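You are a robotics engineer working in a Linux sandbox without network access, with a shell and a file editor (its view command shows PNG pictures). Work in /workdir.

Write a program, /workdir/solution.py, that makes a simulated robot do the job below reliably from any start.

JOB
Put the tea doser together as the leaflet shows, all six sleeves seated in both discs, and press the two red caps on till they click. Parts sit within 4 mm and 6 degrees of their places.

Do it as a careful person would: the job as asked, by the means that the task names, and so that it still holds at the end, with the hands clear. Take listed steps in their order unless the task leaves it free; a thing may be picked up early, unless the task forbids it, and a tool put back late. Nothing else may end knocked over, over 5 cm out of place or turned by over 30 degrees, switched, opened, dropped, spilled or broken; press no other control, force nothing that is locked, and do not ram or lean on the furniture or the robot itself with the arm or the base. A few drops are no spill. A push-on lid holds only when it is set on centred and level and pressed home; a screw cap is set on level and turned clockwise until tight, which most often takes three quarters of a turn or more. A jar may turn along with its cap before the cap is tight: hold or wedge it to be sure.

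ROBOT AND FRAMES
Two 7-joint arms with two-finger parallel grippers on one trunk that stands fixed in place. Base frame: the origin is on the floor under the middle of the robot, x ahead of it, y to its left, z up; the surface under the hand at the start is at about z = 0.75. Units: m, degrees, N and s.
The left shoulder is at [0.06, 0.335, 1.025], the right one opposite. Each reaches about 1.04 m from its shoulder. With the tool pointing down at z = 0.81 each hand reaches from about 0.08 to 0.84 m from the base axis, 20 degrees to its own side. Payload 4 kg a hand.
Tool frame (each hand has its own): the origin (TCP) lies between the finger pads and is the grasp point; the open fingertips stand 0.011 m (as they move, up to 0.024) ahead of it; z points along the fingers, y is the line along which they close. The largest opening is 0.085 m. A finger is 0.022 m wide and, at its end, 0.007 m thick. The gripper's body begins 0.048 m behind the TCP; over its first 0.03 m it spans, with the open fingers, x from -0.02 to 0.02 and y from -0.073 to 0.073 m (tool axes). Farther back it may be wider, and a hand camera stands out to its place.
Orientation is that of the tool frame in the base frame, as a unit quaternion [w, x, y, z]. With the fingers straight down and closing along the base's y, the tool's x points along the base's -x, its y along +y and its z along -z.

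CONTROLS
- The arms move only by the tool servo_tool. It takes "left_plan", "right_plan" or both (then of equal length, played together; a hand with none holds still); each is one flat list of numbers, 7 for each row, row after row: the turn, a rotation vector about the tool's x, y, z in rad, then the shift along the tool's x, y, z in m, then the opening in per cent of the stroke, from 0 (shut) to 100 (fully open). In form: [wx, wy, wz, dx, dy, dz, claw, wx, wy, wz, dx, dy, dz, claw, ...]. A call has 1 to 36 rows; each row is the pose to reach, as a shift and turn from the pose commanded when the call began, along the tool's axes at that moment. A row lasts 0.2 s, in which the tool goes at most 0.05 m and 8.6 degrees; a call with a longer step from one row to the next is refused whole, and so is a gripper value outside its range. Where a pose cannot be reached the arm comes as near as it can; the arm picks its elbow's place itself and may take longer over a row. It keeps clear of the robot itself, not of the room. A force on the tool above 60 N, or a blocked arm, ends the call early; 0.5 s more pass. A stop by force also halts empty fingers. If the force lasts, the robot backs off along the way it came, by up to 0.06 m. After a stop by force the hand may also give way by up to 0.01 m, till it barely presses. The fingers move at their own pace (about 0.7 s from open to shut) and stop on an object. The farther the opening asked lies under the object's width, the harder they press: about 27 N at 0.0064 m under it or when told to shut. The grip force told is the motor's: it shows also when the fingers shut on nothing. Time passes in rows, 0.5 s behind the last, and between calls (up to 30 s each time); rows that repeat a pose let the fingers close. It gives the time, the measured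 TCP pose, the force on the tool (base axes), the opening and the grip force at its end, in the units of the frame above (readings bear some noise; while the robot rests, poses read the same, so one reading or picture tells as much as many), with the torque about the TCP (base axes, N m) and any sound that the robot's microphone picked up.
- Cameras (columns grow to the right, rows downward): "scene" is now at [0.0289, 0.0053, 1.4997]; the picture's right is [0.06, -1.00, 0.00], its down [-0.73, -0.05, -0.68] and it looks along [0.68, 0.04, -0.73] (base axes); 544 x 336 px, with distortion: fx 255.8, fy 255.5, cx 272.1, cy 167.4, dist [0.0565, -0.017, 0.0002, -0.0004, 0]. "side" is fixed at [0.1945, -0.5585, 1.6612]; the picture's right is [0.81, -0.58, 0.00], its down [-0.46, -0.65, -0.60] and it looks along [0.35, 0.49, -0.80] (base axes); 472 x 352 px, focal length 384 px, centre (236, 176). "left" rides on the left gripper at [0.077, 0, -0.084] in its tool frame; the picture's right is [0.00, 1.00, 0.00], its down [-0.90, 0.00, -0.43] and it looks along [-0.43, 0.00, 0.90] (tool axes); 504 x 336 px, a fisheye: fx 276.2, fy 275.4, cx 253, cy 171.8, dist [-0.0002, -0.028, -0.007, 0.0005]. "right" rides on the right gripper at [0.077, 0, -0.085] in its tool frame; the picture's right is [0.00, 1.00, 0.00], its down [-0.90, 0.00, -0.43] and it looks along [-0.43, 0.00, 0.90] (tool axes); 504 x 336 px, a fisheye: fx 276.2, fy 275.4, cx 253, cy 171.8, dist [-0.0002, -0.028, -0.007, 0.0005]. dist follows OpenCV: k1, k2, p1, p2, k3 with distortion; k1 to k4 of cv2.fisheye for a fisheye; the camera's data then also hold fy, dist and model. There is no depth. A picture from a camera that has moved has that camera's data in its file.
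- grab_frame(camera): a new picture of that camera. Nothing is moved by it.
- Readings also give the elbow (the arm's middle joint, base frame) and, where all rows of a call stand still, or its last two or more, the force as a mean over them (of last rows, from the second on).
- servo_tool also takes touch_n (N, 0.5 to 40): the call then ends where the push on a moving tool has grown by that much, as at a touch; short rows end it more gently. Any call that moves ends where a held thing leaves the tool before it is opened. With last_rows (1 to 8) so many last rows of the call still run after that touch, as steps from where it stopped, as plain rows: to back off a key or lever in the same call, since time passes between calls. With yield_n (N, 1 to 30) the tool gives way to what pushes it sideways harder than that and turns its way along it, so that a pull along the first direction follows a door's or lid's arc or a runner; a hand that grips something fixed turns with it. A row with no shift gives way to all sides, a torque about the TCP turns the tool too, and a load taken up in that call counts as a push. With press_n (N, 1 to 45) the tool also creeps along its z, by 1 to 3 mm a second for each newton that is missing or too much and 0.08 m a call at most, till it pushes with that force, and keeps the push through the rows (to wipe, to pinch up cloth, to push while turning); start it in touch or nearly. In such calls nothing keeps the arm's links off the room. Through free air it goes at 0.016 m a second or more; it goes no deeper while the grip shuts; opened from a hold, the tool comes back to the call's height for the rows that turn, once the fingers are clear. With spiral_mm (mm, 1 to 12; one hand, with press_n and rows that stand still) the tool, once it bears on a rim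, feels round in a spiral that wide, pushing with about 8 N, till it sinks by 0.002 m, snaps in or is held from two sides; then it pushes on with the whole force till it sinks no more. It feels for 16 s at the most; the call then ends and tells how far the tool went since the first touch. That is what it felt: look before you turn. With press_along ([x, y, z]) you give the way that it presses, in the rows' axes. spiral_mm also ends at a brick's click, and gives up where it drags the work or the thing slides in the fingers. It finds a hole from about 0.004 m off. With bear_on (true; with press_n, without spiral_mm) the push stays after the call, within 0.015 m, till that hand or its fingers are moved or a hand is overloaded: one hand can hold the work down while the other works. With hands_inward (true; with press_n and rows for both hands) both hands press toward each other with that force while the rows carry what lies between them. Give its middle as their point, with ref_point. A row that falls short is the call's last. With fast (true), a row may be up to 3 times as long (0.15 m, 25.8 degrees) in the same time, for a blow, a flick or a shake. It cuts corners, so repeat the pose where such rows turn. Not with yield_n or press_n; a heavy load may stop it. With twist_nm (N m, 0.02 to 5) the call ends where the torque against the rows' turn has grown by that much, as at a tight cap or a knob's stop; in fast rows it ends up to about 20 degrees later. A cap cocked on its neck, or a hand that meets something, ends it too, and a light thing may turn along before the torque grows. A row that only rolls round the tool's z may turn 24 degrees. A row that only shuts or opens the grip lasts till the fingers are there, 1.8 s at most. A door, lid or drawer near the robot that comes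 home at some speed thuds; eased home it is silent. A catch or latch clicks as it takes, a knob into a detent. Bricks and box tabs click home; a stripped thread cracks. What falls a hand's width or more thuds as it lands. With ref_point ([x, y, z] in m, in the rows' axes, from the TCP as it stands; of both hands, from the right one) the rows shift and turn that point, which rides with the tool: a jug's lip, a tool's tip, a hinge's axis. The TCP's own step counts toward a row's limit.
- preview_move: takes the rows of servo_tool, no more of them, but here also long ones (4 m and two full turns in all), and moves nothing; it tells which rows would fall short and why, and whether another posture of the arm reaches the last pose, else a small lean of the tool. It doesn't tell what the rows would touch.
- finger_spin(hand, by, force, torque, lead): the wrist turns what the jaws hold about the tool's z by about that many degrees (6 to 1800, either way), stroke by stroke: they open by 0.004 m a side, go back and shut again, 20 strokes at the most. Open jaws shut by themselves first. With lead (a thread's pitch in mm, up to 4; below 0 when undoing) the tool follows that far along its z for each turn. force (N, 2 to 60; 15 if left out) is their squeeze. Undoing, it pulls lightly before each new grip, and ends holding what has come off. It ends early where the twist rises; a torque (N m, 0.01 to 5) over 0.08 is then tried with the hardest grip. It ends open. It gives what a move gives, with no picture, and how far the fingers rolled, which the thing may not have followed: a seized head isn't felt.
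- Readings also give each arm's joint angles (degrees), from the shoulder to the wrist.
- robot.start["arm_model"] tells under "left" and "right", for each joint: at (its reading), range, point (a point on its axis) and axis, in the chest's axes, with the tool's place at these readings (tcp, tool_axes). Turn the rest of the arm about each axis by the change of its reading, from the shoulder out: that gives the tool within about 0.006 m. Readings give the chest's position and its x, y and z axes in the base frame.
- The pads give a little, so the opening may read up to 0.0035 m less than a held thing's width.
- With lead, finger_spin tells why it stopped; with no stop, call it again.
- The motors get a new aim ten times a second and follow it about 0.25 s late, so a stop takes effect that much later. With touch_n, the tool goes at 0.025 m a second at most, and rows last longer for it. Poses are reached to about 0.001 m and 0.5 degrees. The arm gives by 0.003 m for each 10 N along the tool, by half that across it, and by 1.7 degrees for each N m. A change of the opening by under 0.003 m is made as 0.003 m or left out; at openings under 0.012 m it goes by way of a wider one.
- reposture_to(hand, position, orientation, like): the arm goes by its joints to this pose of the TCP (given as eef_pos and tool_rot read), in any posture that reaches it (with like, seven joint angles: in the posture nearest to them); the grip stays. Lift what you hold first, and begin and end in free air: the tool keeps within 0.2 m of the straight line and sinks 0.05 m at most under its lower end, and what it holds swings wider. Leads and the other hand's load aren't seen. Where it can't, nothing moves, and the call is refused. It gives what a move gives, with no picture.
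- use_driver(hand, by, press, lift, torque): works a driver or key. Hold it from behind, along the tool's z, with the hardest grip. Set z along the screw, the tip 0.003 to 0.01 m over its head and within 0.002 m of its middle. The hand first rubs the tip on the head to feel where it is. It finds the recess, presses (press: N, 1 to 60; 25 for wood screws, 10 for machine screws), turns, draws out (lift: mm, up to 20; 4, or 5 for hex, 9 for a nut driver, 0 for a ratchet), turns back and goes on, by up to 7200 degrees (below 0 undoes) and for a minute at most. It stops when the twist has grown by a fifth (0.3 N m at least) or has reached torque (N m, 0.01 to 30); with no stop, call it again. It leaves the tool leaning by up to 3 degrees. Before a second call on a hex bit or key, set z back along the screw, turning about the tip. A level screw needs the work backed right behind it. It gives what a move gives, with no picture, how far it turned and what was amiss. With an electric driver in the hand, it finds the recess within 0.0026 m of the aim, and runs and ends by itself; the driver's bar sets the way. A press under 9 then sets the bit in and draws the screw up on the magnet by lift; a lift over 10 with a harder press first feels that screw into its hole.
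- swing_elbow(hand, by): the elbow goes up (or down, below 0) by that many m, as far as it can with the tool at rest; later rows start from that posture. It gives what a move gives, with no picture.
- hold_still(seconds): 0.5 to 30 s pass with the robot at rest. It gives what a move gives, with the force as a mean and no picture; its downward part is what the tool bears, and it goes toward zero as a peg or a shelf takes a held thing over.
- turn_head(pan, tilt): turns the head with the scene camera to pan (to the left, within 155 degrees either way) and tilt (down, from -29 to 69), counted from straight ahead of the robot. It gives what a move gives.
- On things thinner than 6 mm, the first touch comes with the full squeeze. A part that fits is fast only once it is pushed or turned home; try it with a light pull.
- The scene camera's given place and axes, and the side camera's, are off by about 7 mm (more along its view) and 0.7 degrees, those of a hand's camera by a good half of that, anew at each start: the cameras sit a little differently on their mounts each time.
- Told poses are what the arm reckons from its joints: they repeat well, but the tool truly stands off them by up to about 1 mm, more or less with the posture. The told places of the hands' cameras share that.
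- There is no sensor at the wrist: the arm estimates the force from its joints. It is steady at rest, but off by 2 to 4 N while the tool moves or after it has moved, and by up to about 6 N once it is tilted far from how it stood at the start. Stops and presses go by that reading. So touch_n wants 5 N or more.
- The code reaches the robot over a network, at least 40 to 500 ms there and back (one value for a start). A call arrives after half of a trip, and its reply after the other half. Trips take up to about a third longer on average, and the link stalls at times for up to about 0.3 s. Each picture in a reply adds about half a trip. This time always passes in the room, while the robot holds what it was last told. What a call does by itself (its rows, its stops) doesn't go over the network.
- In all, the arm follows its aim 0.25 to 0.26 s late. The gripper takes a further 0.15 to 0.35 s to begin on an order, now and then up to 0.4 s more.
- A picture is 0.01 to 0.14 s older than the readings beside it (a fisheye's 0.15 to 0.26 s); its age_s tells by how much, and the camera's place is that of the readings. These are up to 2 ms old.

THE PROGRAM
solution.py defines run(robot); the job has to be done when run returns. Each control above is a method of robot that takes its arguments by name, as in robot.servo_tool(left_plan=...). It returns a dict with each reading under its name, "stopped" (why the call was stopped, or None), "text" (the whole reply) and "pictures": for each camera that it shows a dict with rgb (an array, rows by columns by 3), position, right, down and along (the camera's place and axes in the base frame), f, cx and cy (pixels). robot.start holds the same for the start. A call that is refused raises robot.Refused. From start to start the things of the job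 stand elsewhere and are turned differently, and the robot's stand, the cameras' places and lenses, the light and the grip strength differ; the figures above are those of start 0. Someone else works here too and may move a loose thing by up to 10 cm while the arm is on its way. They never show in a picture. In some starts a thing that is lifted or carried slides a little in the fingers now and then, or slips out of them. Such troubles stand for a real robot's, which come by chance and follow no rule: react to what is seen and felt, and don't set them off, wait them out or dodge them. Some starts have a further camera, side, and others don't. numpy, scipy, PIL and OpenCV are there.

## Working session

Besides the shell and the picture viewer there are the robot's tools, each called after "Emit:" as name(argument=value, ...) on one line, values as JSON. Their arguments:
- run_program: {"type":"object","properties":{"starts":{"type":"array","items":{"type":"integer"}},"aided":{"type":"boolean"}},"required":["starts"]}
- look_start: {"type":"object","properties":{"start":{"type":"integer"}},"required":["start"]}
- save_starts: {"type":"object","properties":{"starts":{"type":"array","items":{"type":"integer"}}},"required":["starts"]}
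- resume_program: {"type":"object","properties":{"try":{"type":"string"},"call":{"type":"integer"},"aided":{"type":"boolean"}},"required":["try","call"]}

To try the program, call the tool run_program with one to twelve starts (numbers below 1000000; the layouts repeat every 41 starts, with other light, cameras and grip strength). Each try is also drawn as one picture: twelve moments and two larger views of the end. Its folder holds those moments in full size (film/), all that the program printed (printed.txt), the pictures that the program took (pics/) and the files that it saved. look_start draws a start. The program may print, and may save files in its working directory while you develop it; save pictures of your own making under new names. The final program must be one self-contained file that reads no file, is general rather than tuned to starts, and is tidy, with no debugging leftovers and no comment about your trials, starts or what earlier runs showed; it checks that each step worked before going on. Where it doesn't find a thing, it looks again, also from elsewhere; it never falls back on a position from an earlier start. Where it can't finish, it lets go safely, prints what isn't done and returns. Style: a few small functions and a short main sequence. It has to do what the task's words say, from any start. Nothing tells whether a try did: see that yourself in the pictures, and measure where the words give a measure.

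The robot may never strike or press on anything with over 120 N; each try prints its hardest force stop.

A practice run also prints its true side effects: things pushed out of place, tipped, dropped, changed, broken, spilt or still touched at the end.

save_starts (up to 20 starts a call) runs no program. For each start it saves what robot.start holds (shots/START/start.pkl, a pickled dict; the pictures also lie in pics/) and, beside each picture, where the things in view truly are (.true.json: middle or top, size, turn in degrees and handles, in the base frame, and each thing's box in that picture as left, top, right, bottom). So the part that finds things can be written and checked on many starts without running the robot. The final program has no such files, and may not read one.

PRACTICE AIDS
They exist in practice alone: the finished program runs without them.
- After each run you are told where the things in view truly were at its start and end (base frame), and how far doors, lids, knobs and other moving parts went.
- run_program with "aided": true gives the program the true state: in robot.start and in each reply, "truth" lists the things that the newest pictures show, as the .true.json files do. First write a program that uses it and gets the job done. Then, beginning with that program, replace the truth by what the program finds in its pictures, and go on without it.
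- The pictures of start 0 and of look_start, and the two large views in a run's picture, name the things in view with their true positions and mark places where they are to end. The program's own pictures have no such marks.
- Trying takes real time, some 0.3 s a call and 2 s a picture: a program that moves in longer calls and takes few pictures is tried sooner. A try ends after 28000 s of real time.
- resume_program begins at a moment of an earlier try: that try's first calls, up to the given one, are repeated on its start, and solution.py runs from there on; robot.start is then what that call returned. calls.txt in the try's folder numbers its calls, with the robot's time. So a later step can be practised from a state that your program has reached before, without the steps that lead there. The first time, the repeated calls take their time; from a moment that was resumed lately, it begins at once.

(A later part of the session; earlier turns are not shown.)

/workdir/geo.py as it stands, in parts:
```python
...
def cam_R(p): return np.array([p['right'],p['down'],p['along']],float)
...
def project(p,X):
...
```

View /workdir/tmp/m.png

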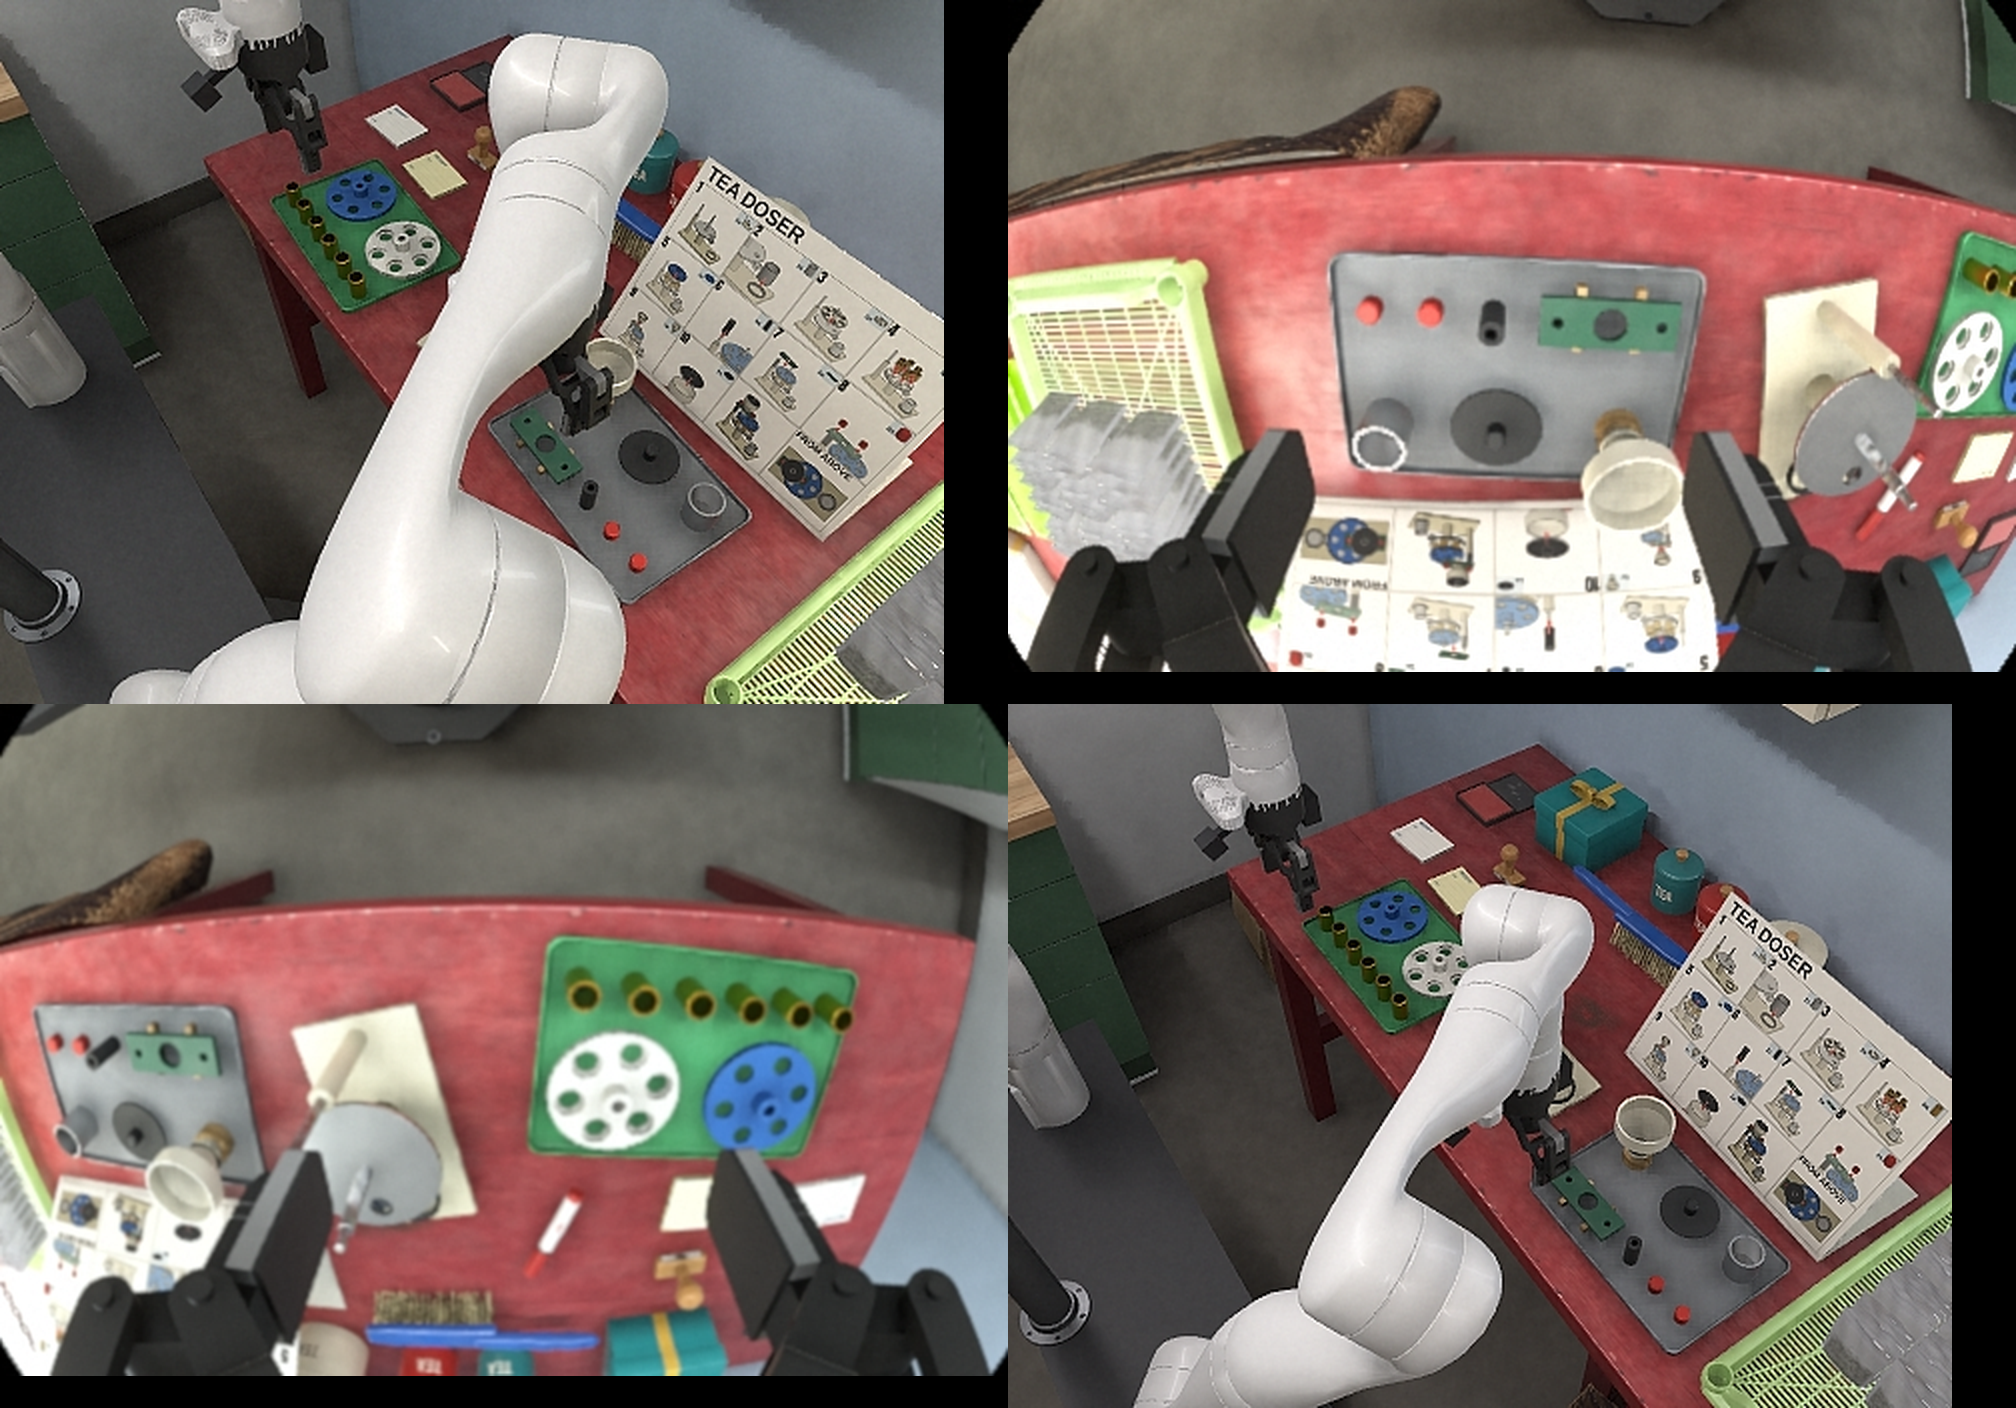

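```bash
cd /workdir; cat > lib0.py <<'E'
import numpy as np, pickle
from scipy.spatial.transform import Rotation as Rot
DOWN=np.array([[-1.,0,0],[0,1,0],[0,0,-1]])
def rz(d): return Rot.from_euler('z',d,degrees=True).as_matrix()
def ry(d): return Rot.from_euler('y',d,degrees=True).as_matrix()
def rx(d): return Rot.from_euler('x',d,degrees=True).as_matrix()
def qR(q): return Rot.from_quat([q[1],q[2],q[3],q[0]]).as_matrix()
class Bot:
    def __init__(s,robot):
        s.r=robot; s.last=robot.start; s.claw={'left':100,'right':100}; s.log=[]
    def pose(s,h): return np.array(s.last[h+'_eef_pos']),qR(s.last[h+'_tool_rot'])
    def move(s,h,p=None,R=None,claw=None,step=0.04,turn=7.5,hold=1,**kw):
        p0,R0=s.pose(h)
        p=p0 if p is None else np.array(p,float); R=R0 if R is None else R
        if claw is not None: s.claw[h]=claw
        d=R0.T@(p-p0); w=Rot.from_matrix(R0.T@R).as_rotvec()
        n=int(max(1,np.ceil(np.linalg.norm(d)/step),np.ceil(np.degrees(np.linalg.norm(w))/turn)))
        m=min(n,36-hold)
        rows=[[*(w*k/n),*(d*k/n),s.claw[h]] for k in range(1,m+1)]
        rows+=[rows[-1]]*hold
        s.last=s.r.servo_tool(**{h+'_plan':[float(x) for r in rows for x in r]},**kw)
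        if m<n and not s.last['stopped']: return s.move(h,p,R,None,step,turn,hold,**kw)
        q,Q=s.pose(h)
        print(h,'to',p.round(4),'err',((q-p)*1000).round(1),np.degrees(Rot.from_matrix(Q@R.T).as_rotvec()).round(1),'F',s.last[h+'_force'],'open',s.last[h+'_opening'],s.last['stopped'],list(s.last.get('pictures',{})))
        return s.last
    def shot(s,h,name):
        r=s.r.grab_frame(camera=h)
        s.log.append((name,r))
        pickle.dump(s.log,open('log.pkl','wb'))
        return r['pictures'][h]
    def cam_to(s,h,target,dist,R):
        along=R@np.array([-0.43,0,0.903])
        c=np.array(target)-along*dist
        return s.move(h,c-R@np.array([0.077,0,-0.0845]),R)
E
cat > ex1.py <<'E'
def run(robot):
    b=Bot(robot)
    R=ry(-30)@DOWN
    r=b.move('right',[0.6,-0.29,1.0],R)
    print(r['text']); print(r.keys())
    b.cam_to('right',[0.86,-0.29,0.865],0.30,R); b.shot('right','all')
    for z,x in ((0.92,0.90),(0.865,0.86),(0.81,0.82)):
        for y in (-0.13,-0.235,-0.34,-0.445):
            b.cam_to('right',[x,y,z],0.165,R); b.shot('right',f'leaf')
    b.move('right',[0.55,-0.29,1.05],DOWN)
E
cat lib0.py ex1.py > solution.py
```

```text
(no output)
```

Emit:
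run_program(starts=[0], aided=true)

```text
start 0: the program ran to its end; ended at 38 s after 28 calls; force stops 0; side effects: none; picture: runs/003_start0/film.png
truly, at the start (base frame, m): doser stand middle [0.656, 0.027, 0.844], turned 11.0 degrees; cup disc middle [0.615, 0.24, 0.769], turned -79.0 degrees; cover disc middle [0.626, 0.394, 0.768], turned -79.0 degrees; dosing sleeve middle [0.526, 0.447, 0.774], turned -94.0 degrees; dosing sleeve middle [0.522, 0.398, 0.774], turned -94.0 degrees; dosing sleeve middle [0.519, 0.349, 0.774], turned -94.0 degrees; dosing sleeve middle [0.515, 0.3, 0.774], turned -94.0 degrees; dosing sleeve middle [0.512, 0.251, 0.774], turned -94.0 degrees; dosing sleeve middle [0.509, 0.202, 0.774], turned -94.0 degrees; spacer middle [0.566, -0.284, 0.777], turned -93.0 degrees; hopper bridge middle [0.57, -0.191, 0.77], turned -93.0 degrees; hopper middle [0.681, -0.174, 0.803], turned -93.0 degrees; hopper lid middle [0.676, -0.284, 0.768], turned -93.0 degrees; catch beaker middle [0.671, -0.381, 0.778], turned -93.0 degrees; retaining cap middle [0.563, -0.334, 0.762], turned -93.0 degrees; retaining cap middle [0.561, -0.384, 0.762], turned -93.0 degrees
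truly, at the end (base frame, m): doser stand middle [0.656, 0.027, 0.844], turned 11.0 degrees; cup disc middle [0.615, 0.24, 0.769], turned -79.0 degrees; cover disc middle [0.626, 0.394, 0.768], turned -79.0 degrees; dosing sleeve middle [0.526, 0.447, 0.774], turned -94.0 degrees; dosing sleeve middle [0.522, 0.398, 0.774], turned -94.0 degrees; dosing sleeve middle [0.519, 0.349, 0.774], turned -94.0 degrees; dosing sleeve middle [0.515, 0.3, 0.774], turned -94.0 degrees; dosing sleeve middle [0.512, 0.251, 0.774], turned -94.0 degrees; dosing sleeve middle [0.509, 0.202, 0.774], turned -94.0 degrees; spacer middle [0.566, -0.284, 0.777], turned -93.0 degrees; hopper bridge middle [0.57, -0.191, 0.77], turned -93.0 degrees; hopper middle [0.681, -0.174, 0.803], turned -93.0 degrees; hopper lid middle [0.676, -0.284, 0.768], turned -93.0 degrees; catch beaker middle [0.671, -0.381, 0.778], turned -93.0 degrees; retaining cap middle [0.563, -0.334, 0.762], turned -93.0 degrees; retaining cap middle [0.561, -0.384, 0.762], turned -93.0 degrees
1.4279]
right_eef_pos: [0.6004, -0.2904, 1.0001]
right_tool_rot: [0.258, -0.001, 0.966, -0.001]
right_force: [1.2, 2.6, 0.1]
right_ft_torque: [-0.32, 0.58, -0.35]
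right_opening: 0.0853
right_grasp_force: 0.1
right_joint angles: [-41.4, 34.7, -73.0, 102.9, 61.5, 49.7, 124.5]
right_elbow: [0.23, -0.4929, 1.3739]
right joints allow a turn about the tool's z of: [360.0, -60.0]
chest position: [0.0001, 0.0001, 1.0247]
chest axes: [[1.0, 0.0, -0.0001], [0.0, 1.0, 0.0], [0.0001, 0.0, 1.0]]
head pan, tilt: [3.6, 47.2]
dict_keys(['stopped', 'text', 'time', 'left_eef_pos', 'left_tool_rot', 'left_force', 'left_ft_torque', 'left_opening', 'left_grasp_force', 'left_joint angles', 'left_elbow', 'right_eef_pos', 'right_tool_rot', 'right_force', 'right_ft_torque', 'right_opening', 'right_grasp_force', 'right_joint angles', 'right_elbow', "right joints allow a turn about the tool's z of", 'chest position', 'chest axes', 'head pan, tilt', 'truth', 'pictures'])
right to [ 0.7218 -0.29    1.0004] err [-0.6  0.4  0.4] [ 0.1 -0.1  0. ] F [-0.1, 0.7, -1.3] open 0.0853 None []
right to [ 0.873  -0.13    0.9789] err [ 0.7 -0.8  0. ] [ 0.  -0.1  0. ] F [0.0, 2.0, -0.5] open 0.0853 None []
right to [ 0.873  -0.235   0.9789] err [-0.5  0.4 -0.3] [-0.1  0.3 -0. ] F [1.2, 1.3, 0.1] open 0.0853 None []
right to [ 0.873  -0.34    0.9789] err [0.6 1.1 0.2] [ 0.1 -0.2 -0.1] F [0.2, 2.4, 0.6] open 0.0853 None []
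right to [ 0.873  -0.445   0.9789] err [-0.6 -0.4 -0.6] [ 0.1 -0.2 -0.1] F [1.3, 2.4, -0.1] open 0.0853 None []
right to [ 0.833  -0.13    0.9239] err [-0.4 -1.  -0.6] [-0.2 -0.1 -0.1] F [1.0, 1.7, -0.9] open 0.0853 None []
right to [ 0.833  -0.235   0.9239] err [ 0.   0.  -0.1] [0.  0.3 0.4] F [2.2, 1.7, 1.0] open 0.0853 None []
right to [ 0.833  -0.34    0.9239] err [ 0.1 -0.2  0.2] [ 0.1 -0.2 -0.2] F [1.4, 2.7, -0.1] open 0.0853 None []
right to [ 0.833  -0.445   0.9239] err [-0.6 -0.3 -0.6] [ 0.1 -0.2 -0.2] F [1.3, 2.9, -0.2] open 0.0853 None []
right to [ 0.793  -0.13    0.8689] err [-1.2  0.8  0. ] [-0.   0.3  0.1] F [1.3, 1.7, 0.0] open 0.0853 None []
right to [ 0.793  -0.235   0.8689] err [ 0.3 -0.6 -0.3] [-0.1 -0.1  0.2] F [1.3, 1.8, 0.2] open 0.0853 None []
right to [ 0.793  -0.34    0.8689] err [0.1 0.2 0.1] [-0.1 -0.1  0.2] F [1.1, 2.2, -0.2] open 0.0853 None []
right to [ 0.793  -0.445   0.8689] err [-1.4 -0.4  0.2] [-0.1 -0.3 -0.3] F [0.7, 1.9, 0.0] open 0.0853 None []
right to [ 0.55 -0.29  1.05] err [1.6 0.8 2.7] [0.1 0.3 0. ] F [-0.8, 0.4, -1.1] open 0.0853 None []
```

```bash
cd /workdir; ls -R runs/003_start0 | head -80; cat runs/003_start0/calls.txt | head; head -c 1500 runs/003_start0/printed.txt
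```

```text
runs/003_start0:
calls.txt
film
film.png
log.pkl
pics
printed.txt
solution.py

runs/003_start0/film:
00_0s.png
01_7s.png
02_7s.png
03_12s.png
04_18s.png
05_18s.png
06_24s.png
07_24s.png
08_30s.png
09_38s.png
10_38s.png
11_38s.png

runs/003_start0/pics:
000_left.json
000_left.png
000_right.json
000_right.png
000_scene.json
000_scene.png
000_side.json
000_side.png
003_right.json
003_right.png
006_right.json
006_right.png
008_right.json
008_right.png
011_right.json
011_right.png
013_right.json
013_right.png
016_right.json
016_right.png
018_right.json
018_right.png
020_right.json
020_right.png
023_right.json
023_right.png
025_right.json
025_right.png
028_right.json
028_right.png
030_right.json
030_right.png
032_right.json
032_right.png
1 1.9 s servo_tool
2 3.7 s servo_tool
3 4.0 s grab_frame
4 6.7 s servo_tool
5 7.0 s grab_frame
6 8.9 s servo_tool
7 9.2 s grab_frame
8 11.8 s servo_tool
9 12.1 s grab_frame
10 13.9 s servo_tool
right to [ 0.6  -0.29  1.  ] err [ 0.4 -0.4  0.1] [-0.1  0.1  0.1] F [1.2, 2.6, 0.1] open 0.0853 None []
time: 1.9
left_eef_pos: [0.4364, 0.1444, 1.1167]
left_tool_rot: [0.0, 0.0, 1.0, 0.0]
left_force: [0.9, -1.2, -0.2]
left_ft_torque: [0.19, 0.0, 0.07]
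left_opening: 0.0853
left_grasp_force: 0.1
left_joint angles: [4.1, 17.1, -31.5, 75.8, 8.9, 89.5, 145.6]
left_elbow: [0.181, 0.328, 1.4279]
right_eef_pos: [0.6004, -0.2904, 1.0001]
right_tool_rot: [0.258, -0.001, 0.966, -0.001]
right_force: [1.2, 2.6, 0.1]
right_ft_torque: [-0.32, 0.58, -0.35]
right_opening: 0.0853
right_grasp_force: 0.1
right_joint angles: [-41.4, 34.7, -73.0, 102.9, 61.5, 49.7, 124.5]
right_elbow: [0.23, -0.4929, 1.3739]
right joints allow a turn about the tool's z of: [360.0, -60.0]
chest position: [0.0001, 0.0001, 1.0247]
chest axes: [[1.0, 0.0, -0.0001], [0.0, 1.0, 0.0], [0.0001, 0.0, 1.0]]
head pan, tilt: [3.6, 47.2]
dict_keys(['stopped', 'text', 'time', 'left_eef_pos', 'left_tool_rot', 'left_force', 'left_ft_torque', 'left_opening', 'left_grasp_force', 'left_joint angles', 'left_elbow', 'right_eef_pos', 'right_tool_rot', 'right_force', 'right_ft_torque', 'right_opening', 'right_grasp_force', 'right_joint angles', 'right_elbow', "right joints allow a turn about the tool's z of", 'chest position', 'chest axes', 'head pan, tilt', 'truth', 'pictures'])
right to [ 0.7218 -0.29    1.0004] err [-0.6  0.4  0.4] [ 0.1 -0.1  0. ] F [-0.1, 0.7, -1.3] open 0.0853 None []
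right to [ 0.873  -0.13    0.9789] err [ 0.7
```

```bash
cd /workdir; python3 - <<'E'
from geo import *
L=pickle.load(open('runs/003_start0/log.pkl','rb'))
from PIL import Image
def undist(p,f=520,W=800,H=600,rot=True):
    u,v=np.meshgrid(np.arange(W)-W/2,np.arange(H)-H/2)
    s=-1 if rot else 1
    X=np.stack([s*u,s*v,np.full_like(u,f)],-1)@cam_R(p)+p['position']
    m=project(p,X).astype(np.float32)
    return cv2.remap(p['rgb'],m[...,0],m[...,1],cv2.INTER_CUBIC)
ims=[undist(r['pictures']['right'],f=750) for n,r in L]
Image.fromarray(undist(L[0][1]['pictures']['right'],f=800,W=1400,H=1000)).save('tmp/all.png')
for k in range(3):
    a=ims[1+4*k:5+4*k]
    Image.fromarray(np.vstack([np.hstack(a[:2]),np.hstack(a[2:])])).save(f'tmp/row{k}.png')
E
```

```text
(no output)
```

View /workdir/tmp/all.png

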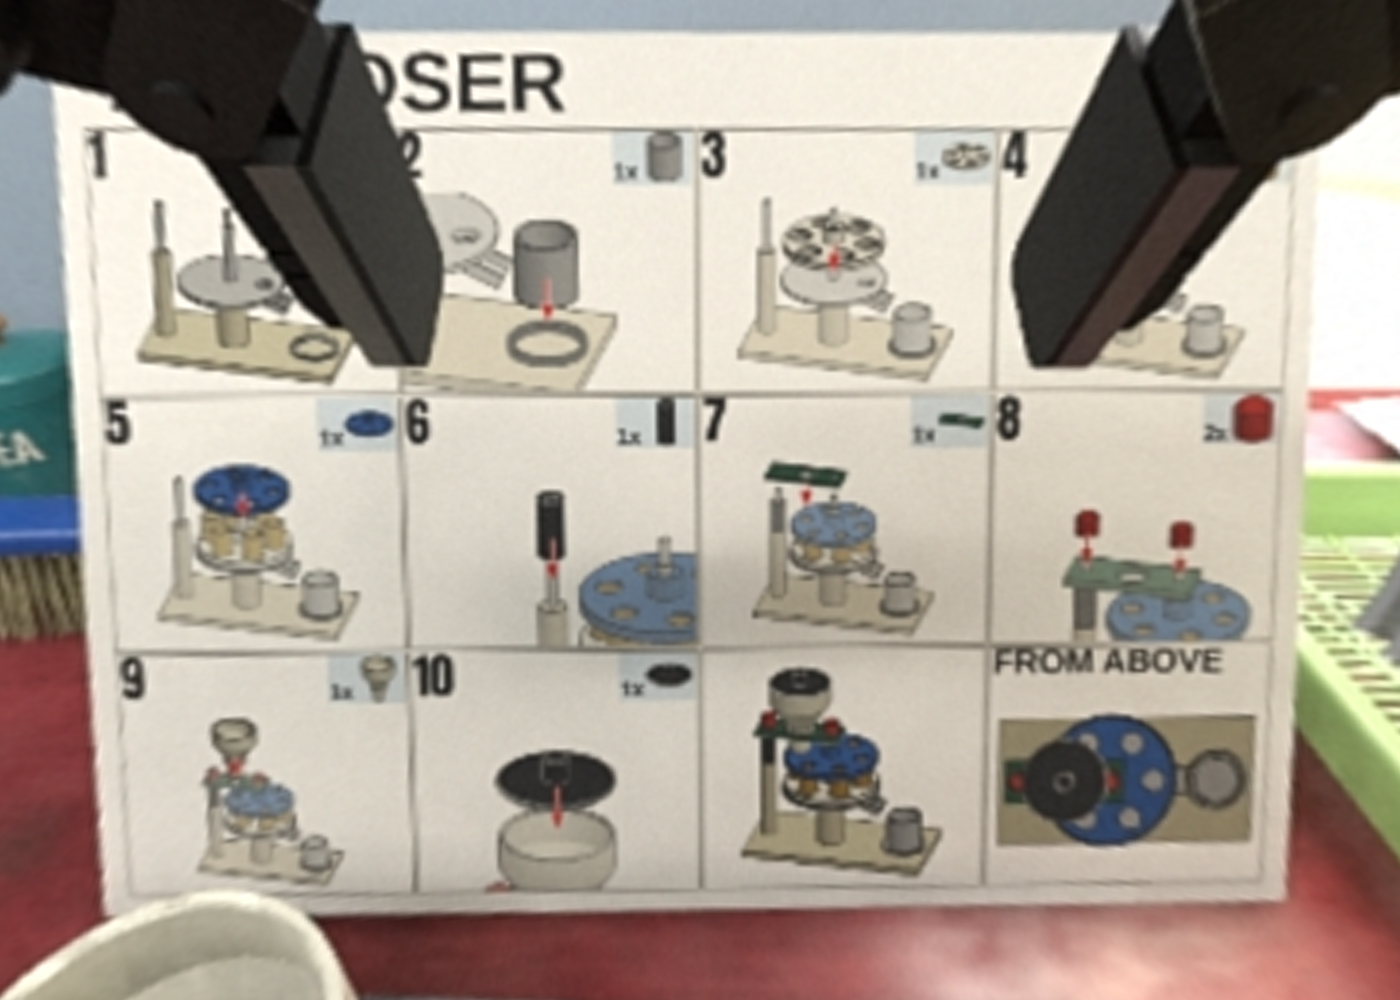

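View /workdir/tmp/row0.png

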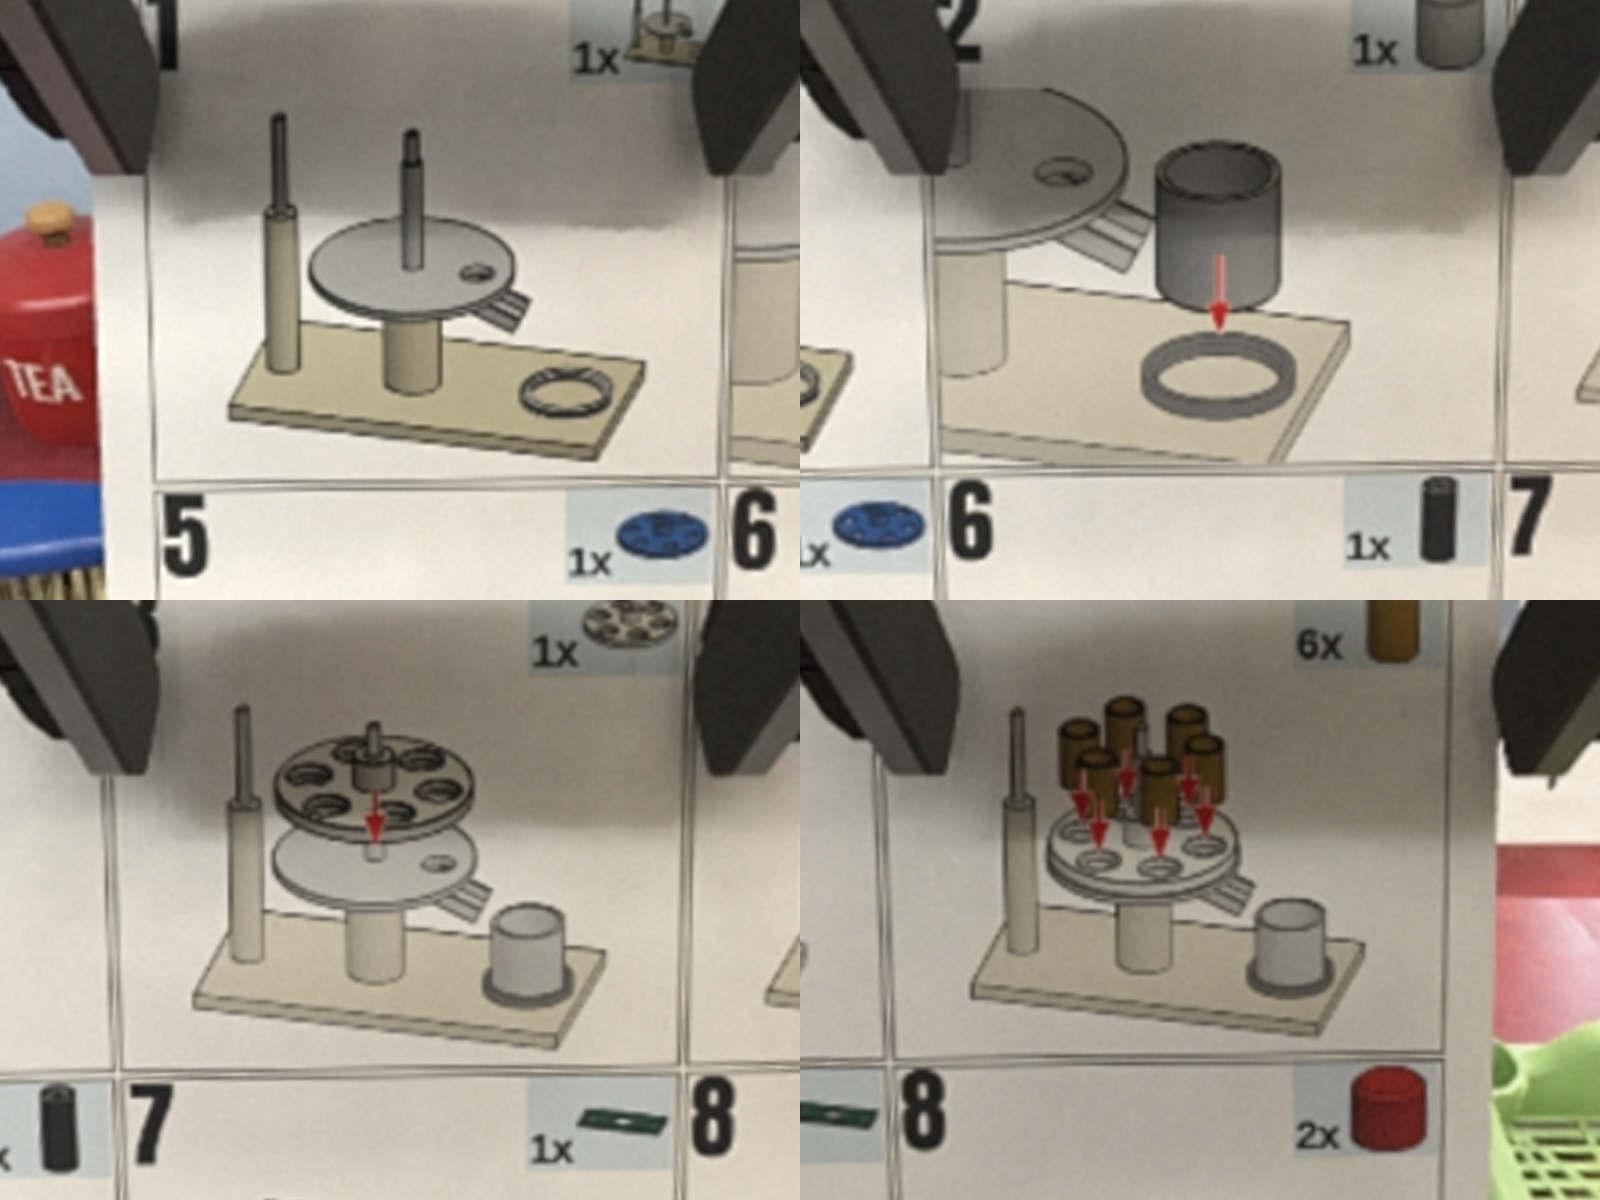

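View /workdir/tmp/row1.png

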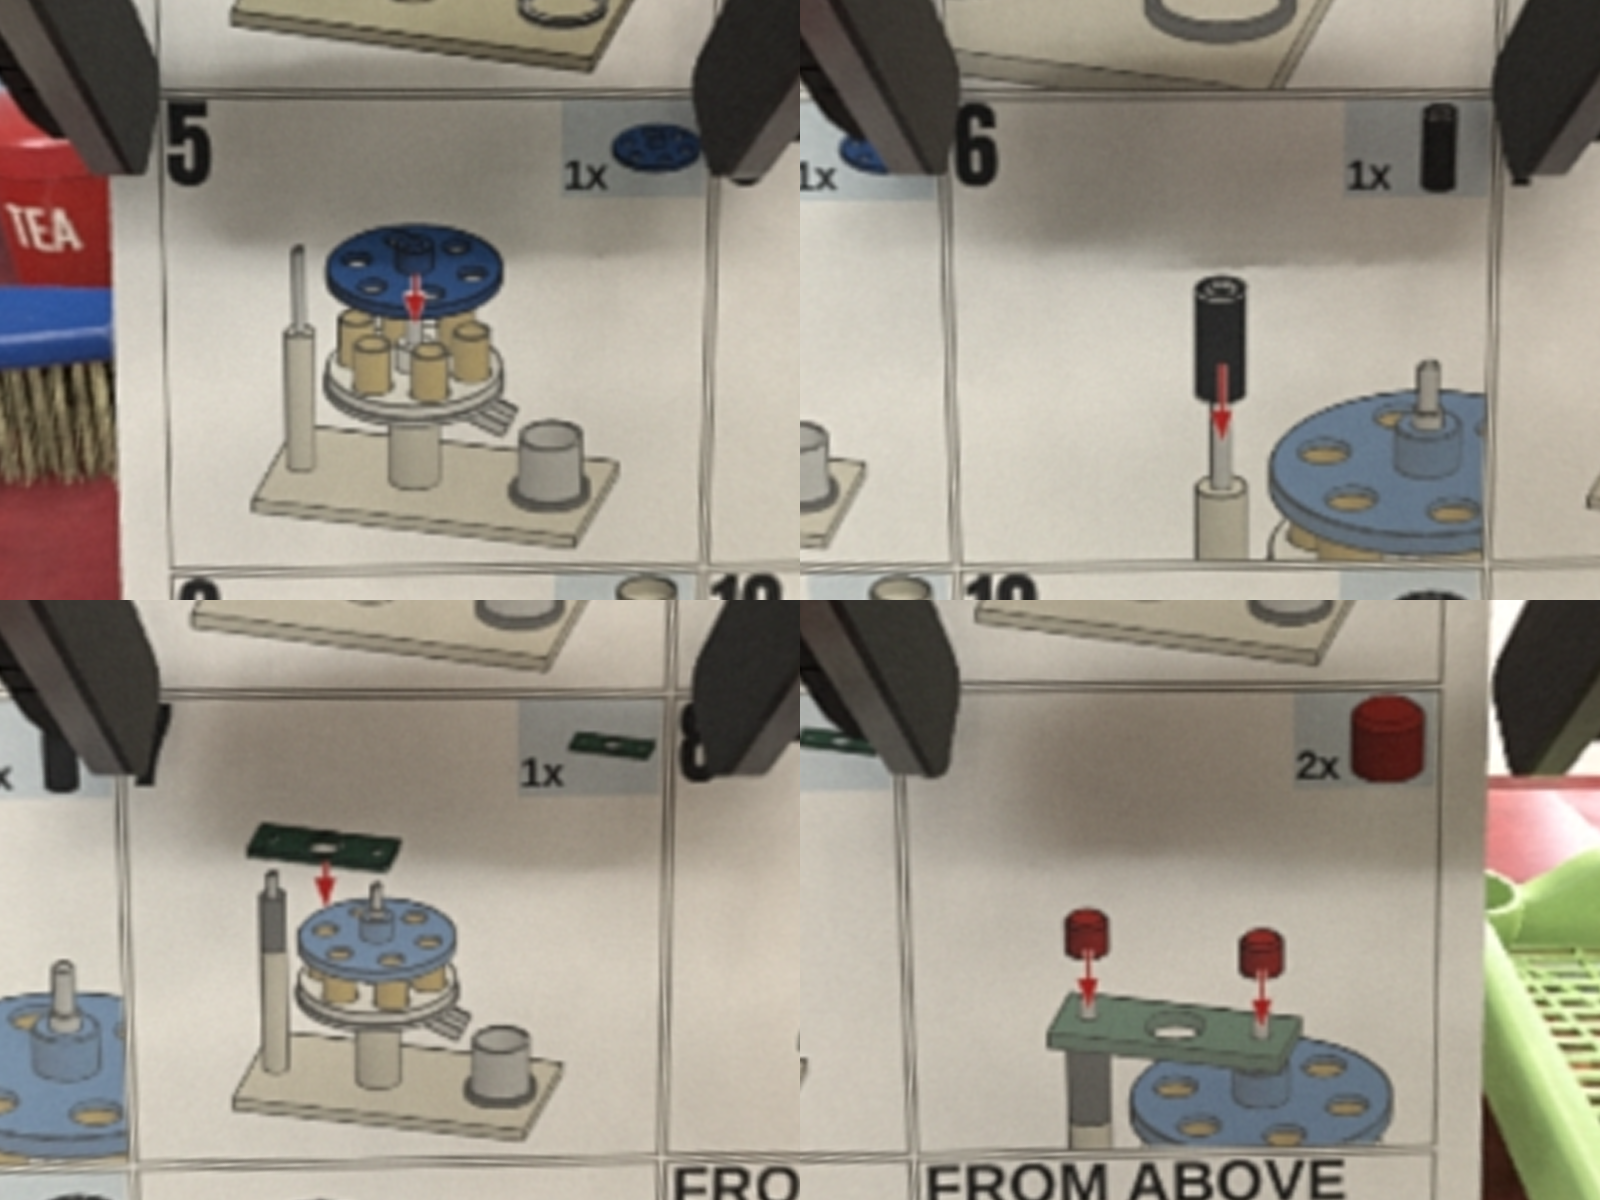

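View /workdir/tmp/row2.png

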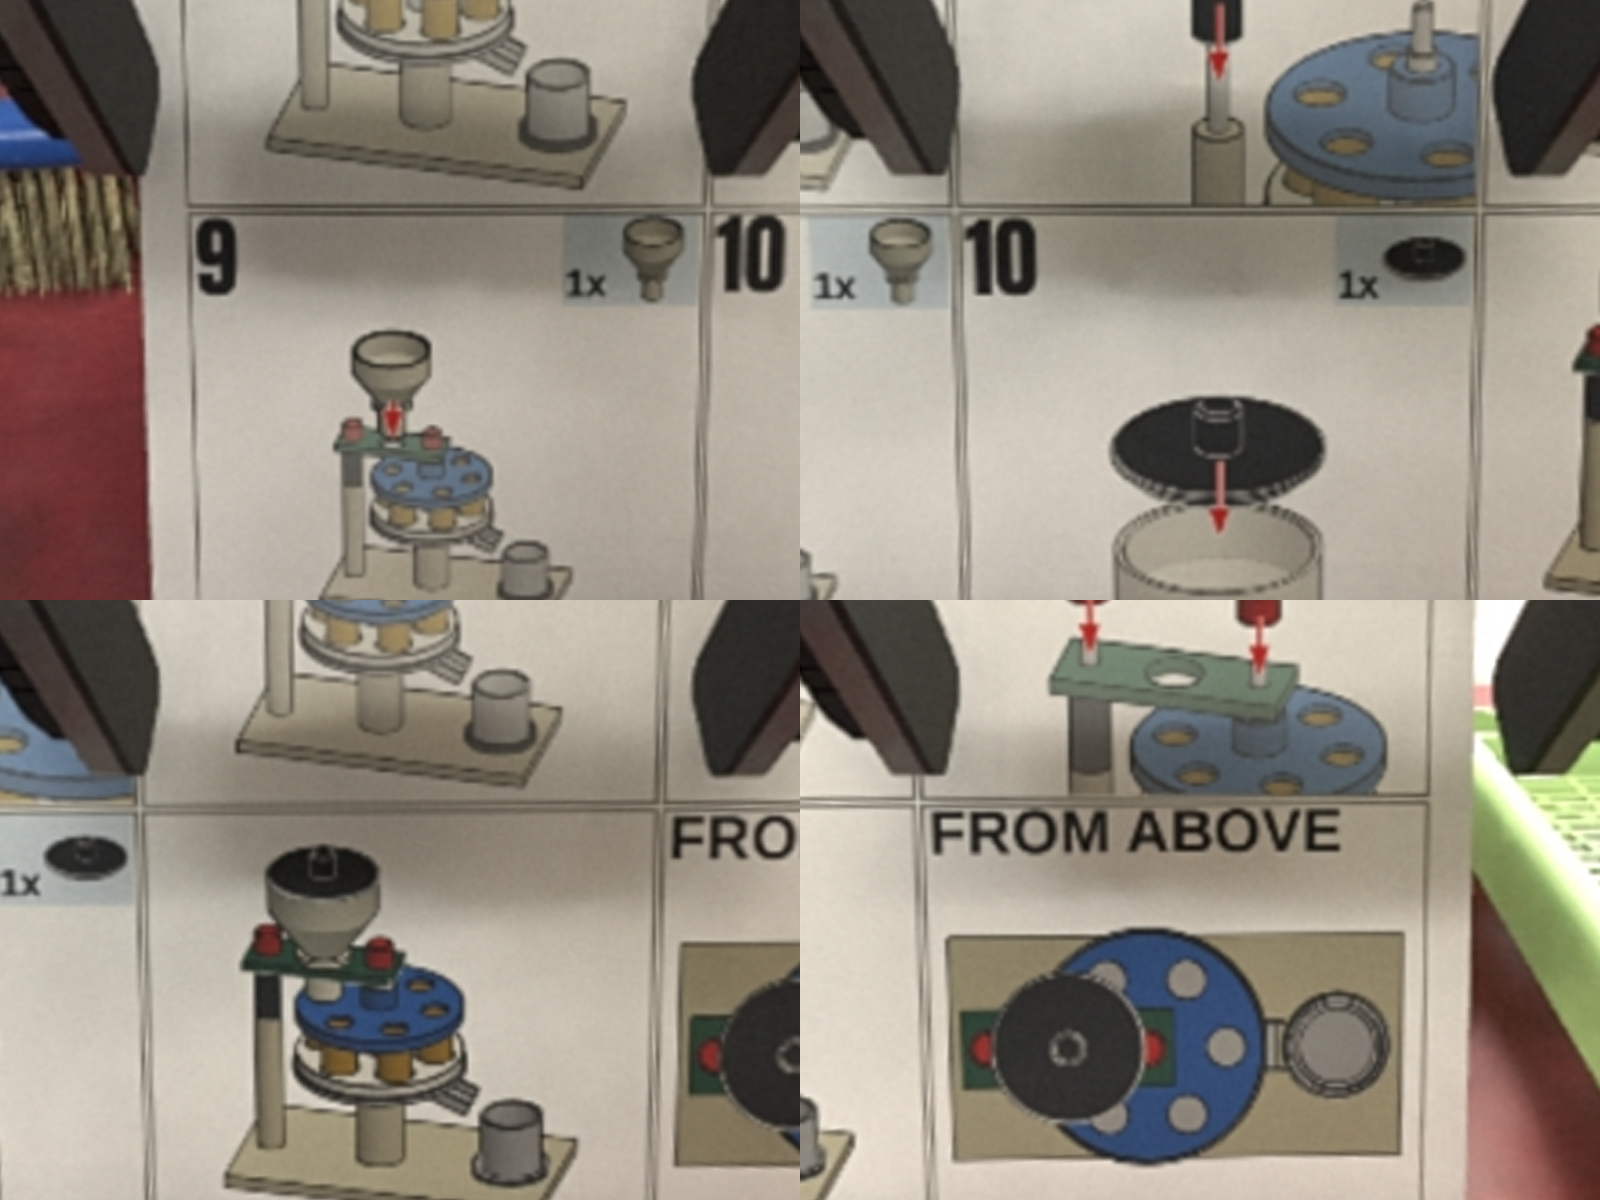

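```bash
cd /workdir; cat > ex2.py <<'E'
def run(robot):
    b=Bot(robot)
    def look(h,name,t,dist,az,tilt):
        # tilt: camera axis from vertical; az: heading of the view
        R=rz(az)@ry(-(tilt-25.5))@DOWN
        b.cam_to(h,t,dist,R); b.shot(h,name)
    b.move('left',[0.45,0.45,1.1])
    h='right'
    for t,n in (([0.57,-0.191,0.77],'bridge'),([0.565,-0.33,0.77],'caps'),([0.674,-0.33,0.78],'lid')):
        look(h,n,t,0.17,0,0)
        look(h,n,t,0.17,0,25)
    b.move(h,[0.56,-0.25,0.95],DOWN)
    look(h,'hopper',[0.681,-0.174,0.83],0.19,0,25)
    b.move(h,[0.5,-0.2,0.95],DOWN)
    look(h,'hopper',[0.681,-0.174,0.80],0.2,0,55)
    look(h,'trayside',[0.58,-0.2,0.79],0.2,0,70)
    look(h,'trayside',[0.58,-0.31,0.79],0.2,0,70)
    look(h,'standside',[0.6,0.02,0.86],0.25,20,75)
    look(h,'standside',[0.62,0.02,0.88],0.25,55,75)
    look(h,'standside',[0.64,0.02,0.89],0.25,90,70)
    look(h,'standside',[0.64,0.02,0.87],0.24,90,45)
    b.move(h,[0.64,0.0,1.0],rz(90)@DOWN)
    look(h,'standtop',[0.64,0.02,0.85],0.26,90,25)
    look(h,'standtop',[0.64,0.02,0.85],0.25,90,0)
    look(h,'standtop',[0.64,0.02,0.85],0.25,45,25)
    look(h,'standtop',[0.64,0.02,0.85],0.25,0,25)
    look(h,'standtop',[0.60,0.02,0.92],0.16,0,25)
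    b.move(h,[0.6,0.1,1.02],DOWN)
    look(h,'cup',[0.615,0.24,0.77],0.26,0,25)
    look(h,'cup',[0.615,0.24,0.77],0.17,0,25)
    look(h,'cup',[0.615,0.24,0.77],0.17,0,0)
    look(h,'cup',[0.515,0.28,0.78],0.17,0,25)
    look(h,'cup',[0.54,0.3,0.79],0.2,20,60)
    b.move(h,[0.5,0.1,1.05],DOWN)
    b.move(h,[0.5,-0.3,1.05],DOWN)
    h='left'
    look(h,'cover',[0.626,0.394,0.77],0.17,0,25)
    look(h,'cover',[0.626,0.394,0.77],0.17,0,0)
    look(h,'cover',[0.6,0.35,0.77],0.26,0,25)
    look(h,'cover',[0.6,0.35,0.77],0.26,-60,25)
    look(h,'cover',[0.626,0.394,0.77],0.2,-60,55)
    b.move(h,[0.5,0.4,1.05],DOWN)
E
cat lib0.py ex2.py > solution.py
```

```text
(no output)
```

Emit:
run_program(starts=[0], aided=true)

```text
start 0: the program ran to its end; ended at 92 s after 66 calls; force stops 0; side effects: none; picture: runs/004_start0/film.png
truly, at the start (base frame, m): doser stand middle [0.656, 0.027, 0.844], turned 11.0 degrees; cup disc middle [0.615, 0.24, 0.769], turned -79.0 degrees; cover disc middle [0.626, 0.394, 0.768], turned -79.0 degrees; dosing sleeve middle [0.526, 0.447, 0.774], turned -94.0 degrees; dosing sleeve middle [0.522, 0.398, 0.774], turned -94.0 degrees; dosing sleeve middle [0.519, 0.349, 0.774], turned -94.0 degrees; dosing sleeve middle [0.515, 0.3, 0.774], turned -94.0 degrees; dosing sleeve middle [0.512, 0.251, 0.774], turned -94.0 degrees; dosing sleeve middle [0.509, 0.202, 0.774], turned -94.0 degrees; spacer middle [0.566, -0.284, 0.777], turned -93.0 degrees; hopper bridge middle [0.57, -0.191, 0.77], turned -93.0 degrees; hopper middle [0.681, -0.174, 0.803], turned -93.0 degrees; hopper lid middle [0.676, -0.284, 0.768], turned -93.0 degrees; catch beaker middle [0.671, -0.381, 0.778], turned -93.0 degrees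; retaining cap middle [0.563, -0.334, 0.762], turned -93.0 degrees; retaining cap middle [0.561, -0.384, 0.762], turned -93.0 degrees
truly, at the end (base frame, m): doser stand middle [0.724, 0.051, 0.844], turned 11.0 degrees; cup disc middle [0.615, 0.24, 0.769], turned -79.0 degrees; cover disc middle [0.626, 0.394, 0.768], turned -79.0 degrees; dosing sleeve middle [0.526, 0.447, 0.774], turned -94.0 degrees; dosing sleeve middle [0.522, 0.398, 0.774], turned -94.0 degrees; dosing sleeve middle [0.519, 0.349, 0.774], turned -94.0 degrees; dosing sleeve middle [0.515, 0.3, 0.774], turned -94.0 degrees; dosing sleeve middle [0.512, 0.251, 0.774], turned -94.0 degrees; dosing sleeve middle [0.509, 0.202, 0.774], turned -94.0 degrees; spacer middle [0.566, -0.284, 0.777], turned -93.0 degrees; hopper bridge middle [0.57, -0.191, 0.77], turned -93.0 degrees; hopper middle [0.681, -0.174, 0.803], turned -93.0 degrees; hopper lid middle [0.676, -0.284, 0.768], turned -93.0 degrees; catch beaker middle [0.671, -0.381, 0.778], turned -93.0 degrees; retaining cap middle [0.563, -0.334, 0.762], turned -93.0 degrees; retaining cap middle [0.561, -0.384, 0.762], turned -93.0 degrees
85] err [ 0.8 -0.2 -0. ] [ 0.1 -0.2 -0.1] F [-0.4, 3.0, -1.6] open 0.0853 None []
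right to [ 0.64   -0.1008  0.9694] err [-0.5 -0.  -0.1] [ 0.  -0.2  0.4] F [-1.7, 1.2, 0.3] open 0.0853 None []
right to [ 0.64   -0.0488  0.9859] err [ 0.   0.5 -0.5] [-0.   0.1  0. ] F [-0.6, -0.2, -0.5] open 0.0853 None []
right to [0.64 0.   1.  ] err [0.3 0.1 0.9] [ 0.2 -0.3 -0.2] F [-0.5, 0.6, 0.6] open 0.0853 None []
right to [ 0.64   -0.0135  1.0006] err [ 0.  -0.9  0.1] [-0.2  0.2 -0.2] F [0.0, 0.3, -0.9] open 0.0853 None []
right to [0.64   0.0533 0.9906] err [  0.1 -56.8   7.4] [20.9  0.1 -0. ] F [-0.3, -0.8, -0.3] open 0.0853 None []
right to [ 6.193e-01 -7.000e-04  9.915e-01] err [-0.4  0.1  0.8] [-0.1  0.1  0. ] F [-0.2, -0.7, -0.3] open 0.0853 None []
right to [0.6107 0.02   0.9915] err [-0.  -0.3 -0.6] [-0.1  0.3  0. ] F [-0.1, -1.5, 0.8] open 0.0853 None []
right to [0.6087 0.02   0.9799] err [0.5 0.3 0.1] [ 0.  -0.2  0.1] F [-0.8, -0.3, 0.4] open 0.0853 None []
right to [0.6  0.1  1.02] err [  2.4 -26.3 -13.2] [0.5 0.1 0. ] F [-0.9, 0.2, -0.5] open 0.0853 None []
right to [0.5815 0.24   0.9206] err [  18.4 -156.4   80.7] [ 0.6 -0.7 -0. ] F [-0.2, 0.9, 0.6] open 0.0853 None []
right to [0.6195 0.24   0.839 ] err [ -19.1 -144.9  148.3] [ 0.6 -1.1 -0.1] F [-0.8, 0.3, 0.6] open 0.0853 None []
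right to [0.6482 0.24   0.8306] err [ -48.2 -143.1  154. ] [  0.5 -26.1  -0.2] F [-1.0, -0.8, 0.1] open 0.0853 None []
right to [0.5195 0.28   0.849 ] err [  55.9 -131.9   96.1] [ 0.9 -1.  -0.1] F [0.5, -0.8, 0.3] open 0.0853 None []
right to [0.4819 0.2788 0.8641] err [-0.3 -0.   1.1] [-0.1  0.1 -0. ] F [2.0, 2.4, 0.4] open 0.0853 None []
right to [0.5  0.1  1.05] err [ 0.  -0.4  0.6] [0.2 0.  0. ] F [-0.6, -0.7, 0.2] open 0.0853 None []
right to [ 0.5  -0.3   1.05] err [ 0.1 -0.4 -0.1] [-0.1  0.   0.1] F [0.1, -0.2, -1.6] open 0.0853 None []
left to [0.6305 0.394  0.839 ] err [-0.1  0.  -0.9] [-0.1 -0.2  0. ] F [0.8, 0.1, 0.4] open 0.0853 None []
left to [0.6592 0.394  0.8306] err [-3.2  0.2  2. ] [ 0.  -2.7  0. ] F [0.7, -2.8, 2.3] open 0.0853 None []
left to [0.5665 0.35   0.9206] err [ 0.1 -0.3 -0.8] [ 0.2  0.1 -0. ] F [0.2, -1.8, -0.3] open 0.0853 None []
left to [0.5833 0.379  0.9206] err [-5.1 -8.6 -0.2] [-0.1 -0.1 16.1] F [0.3, -1.0, 0.0] open 0.0853 None []
left to [0.5984 0.4418 0.8492] err [-21.6 -69.3  68.9] [23.1 18.  15.9] F [0.9, -1.6, 0.6] open 0.0853 None []
left to [0.5  0.4  1.05] err [0.1 1.1 0.3] [ 0.1  0.2 -0.2] F [1.5, -0.9, 0.5] open 0.0853 None []
```

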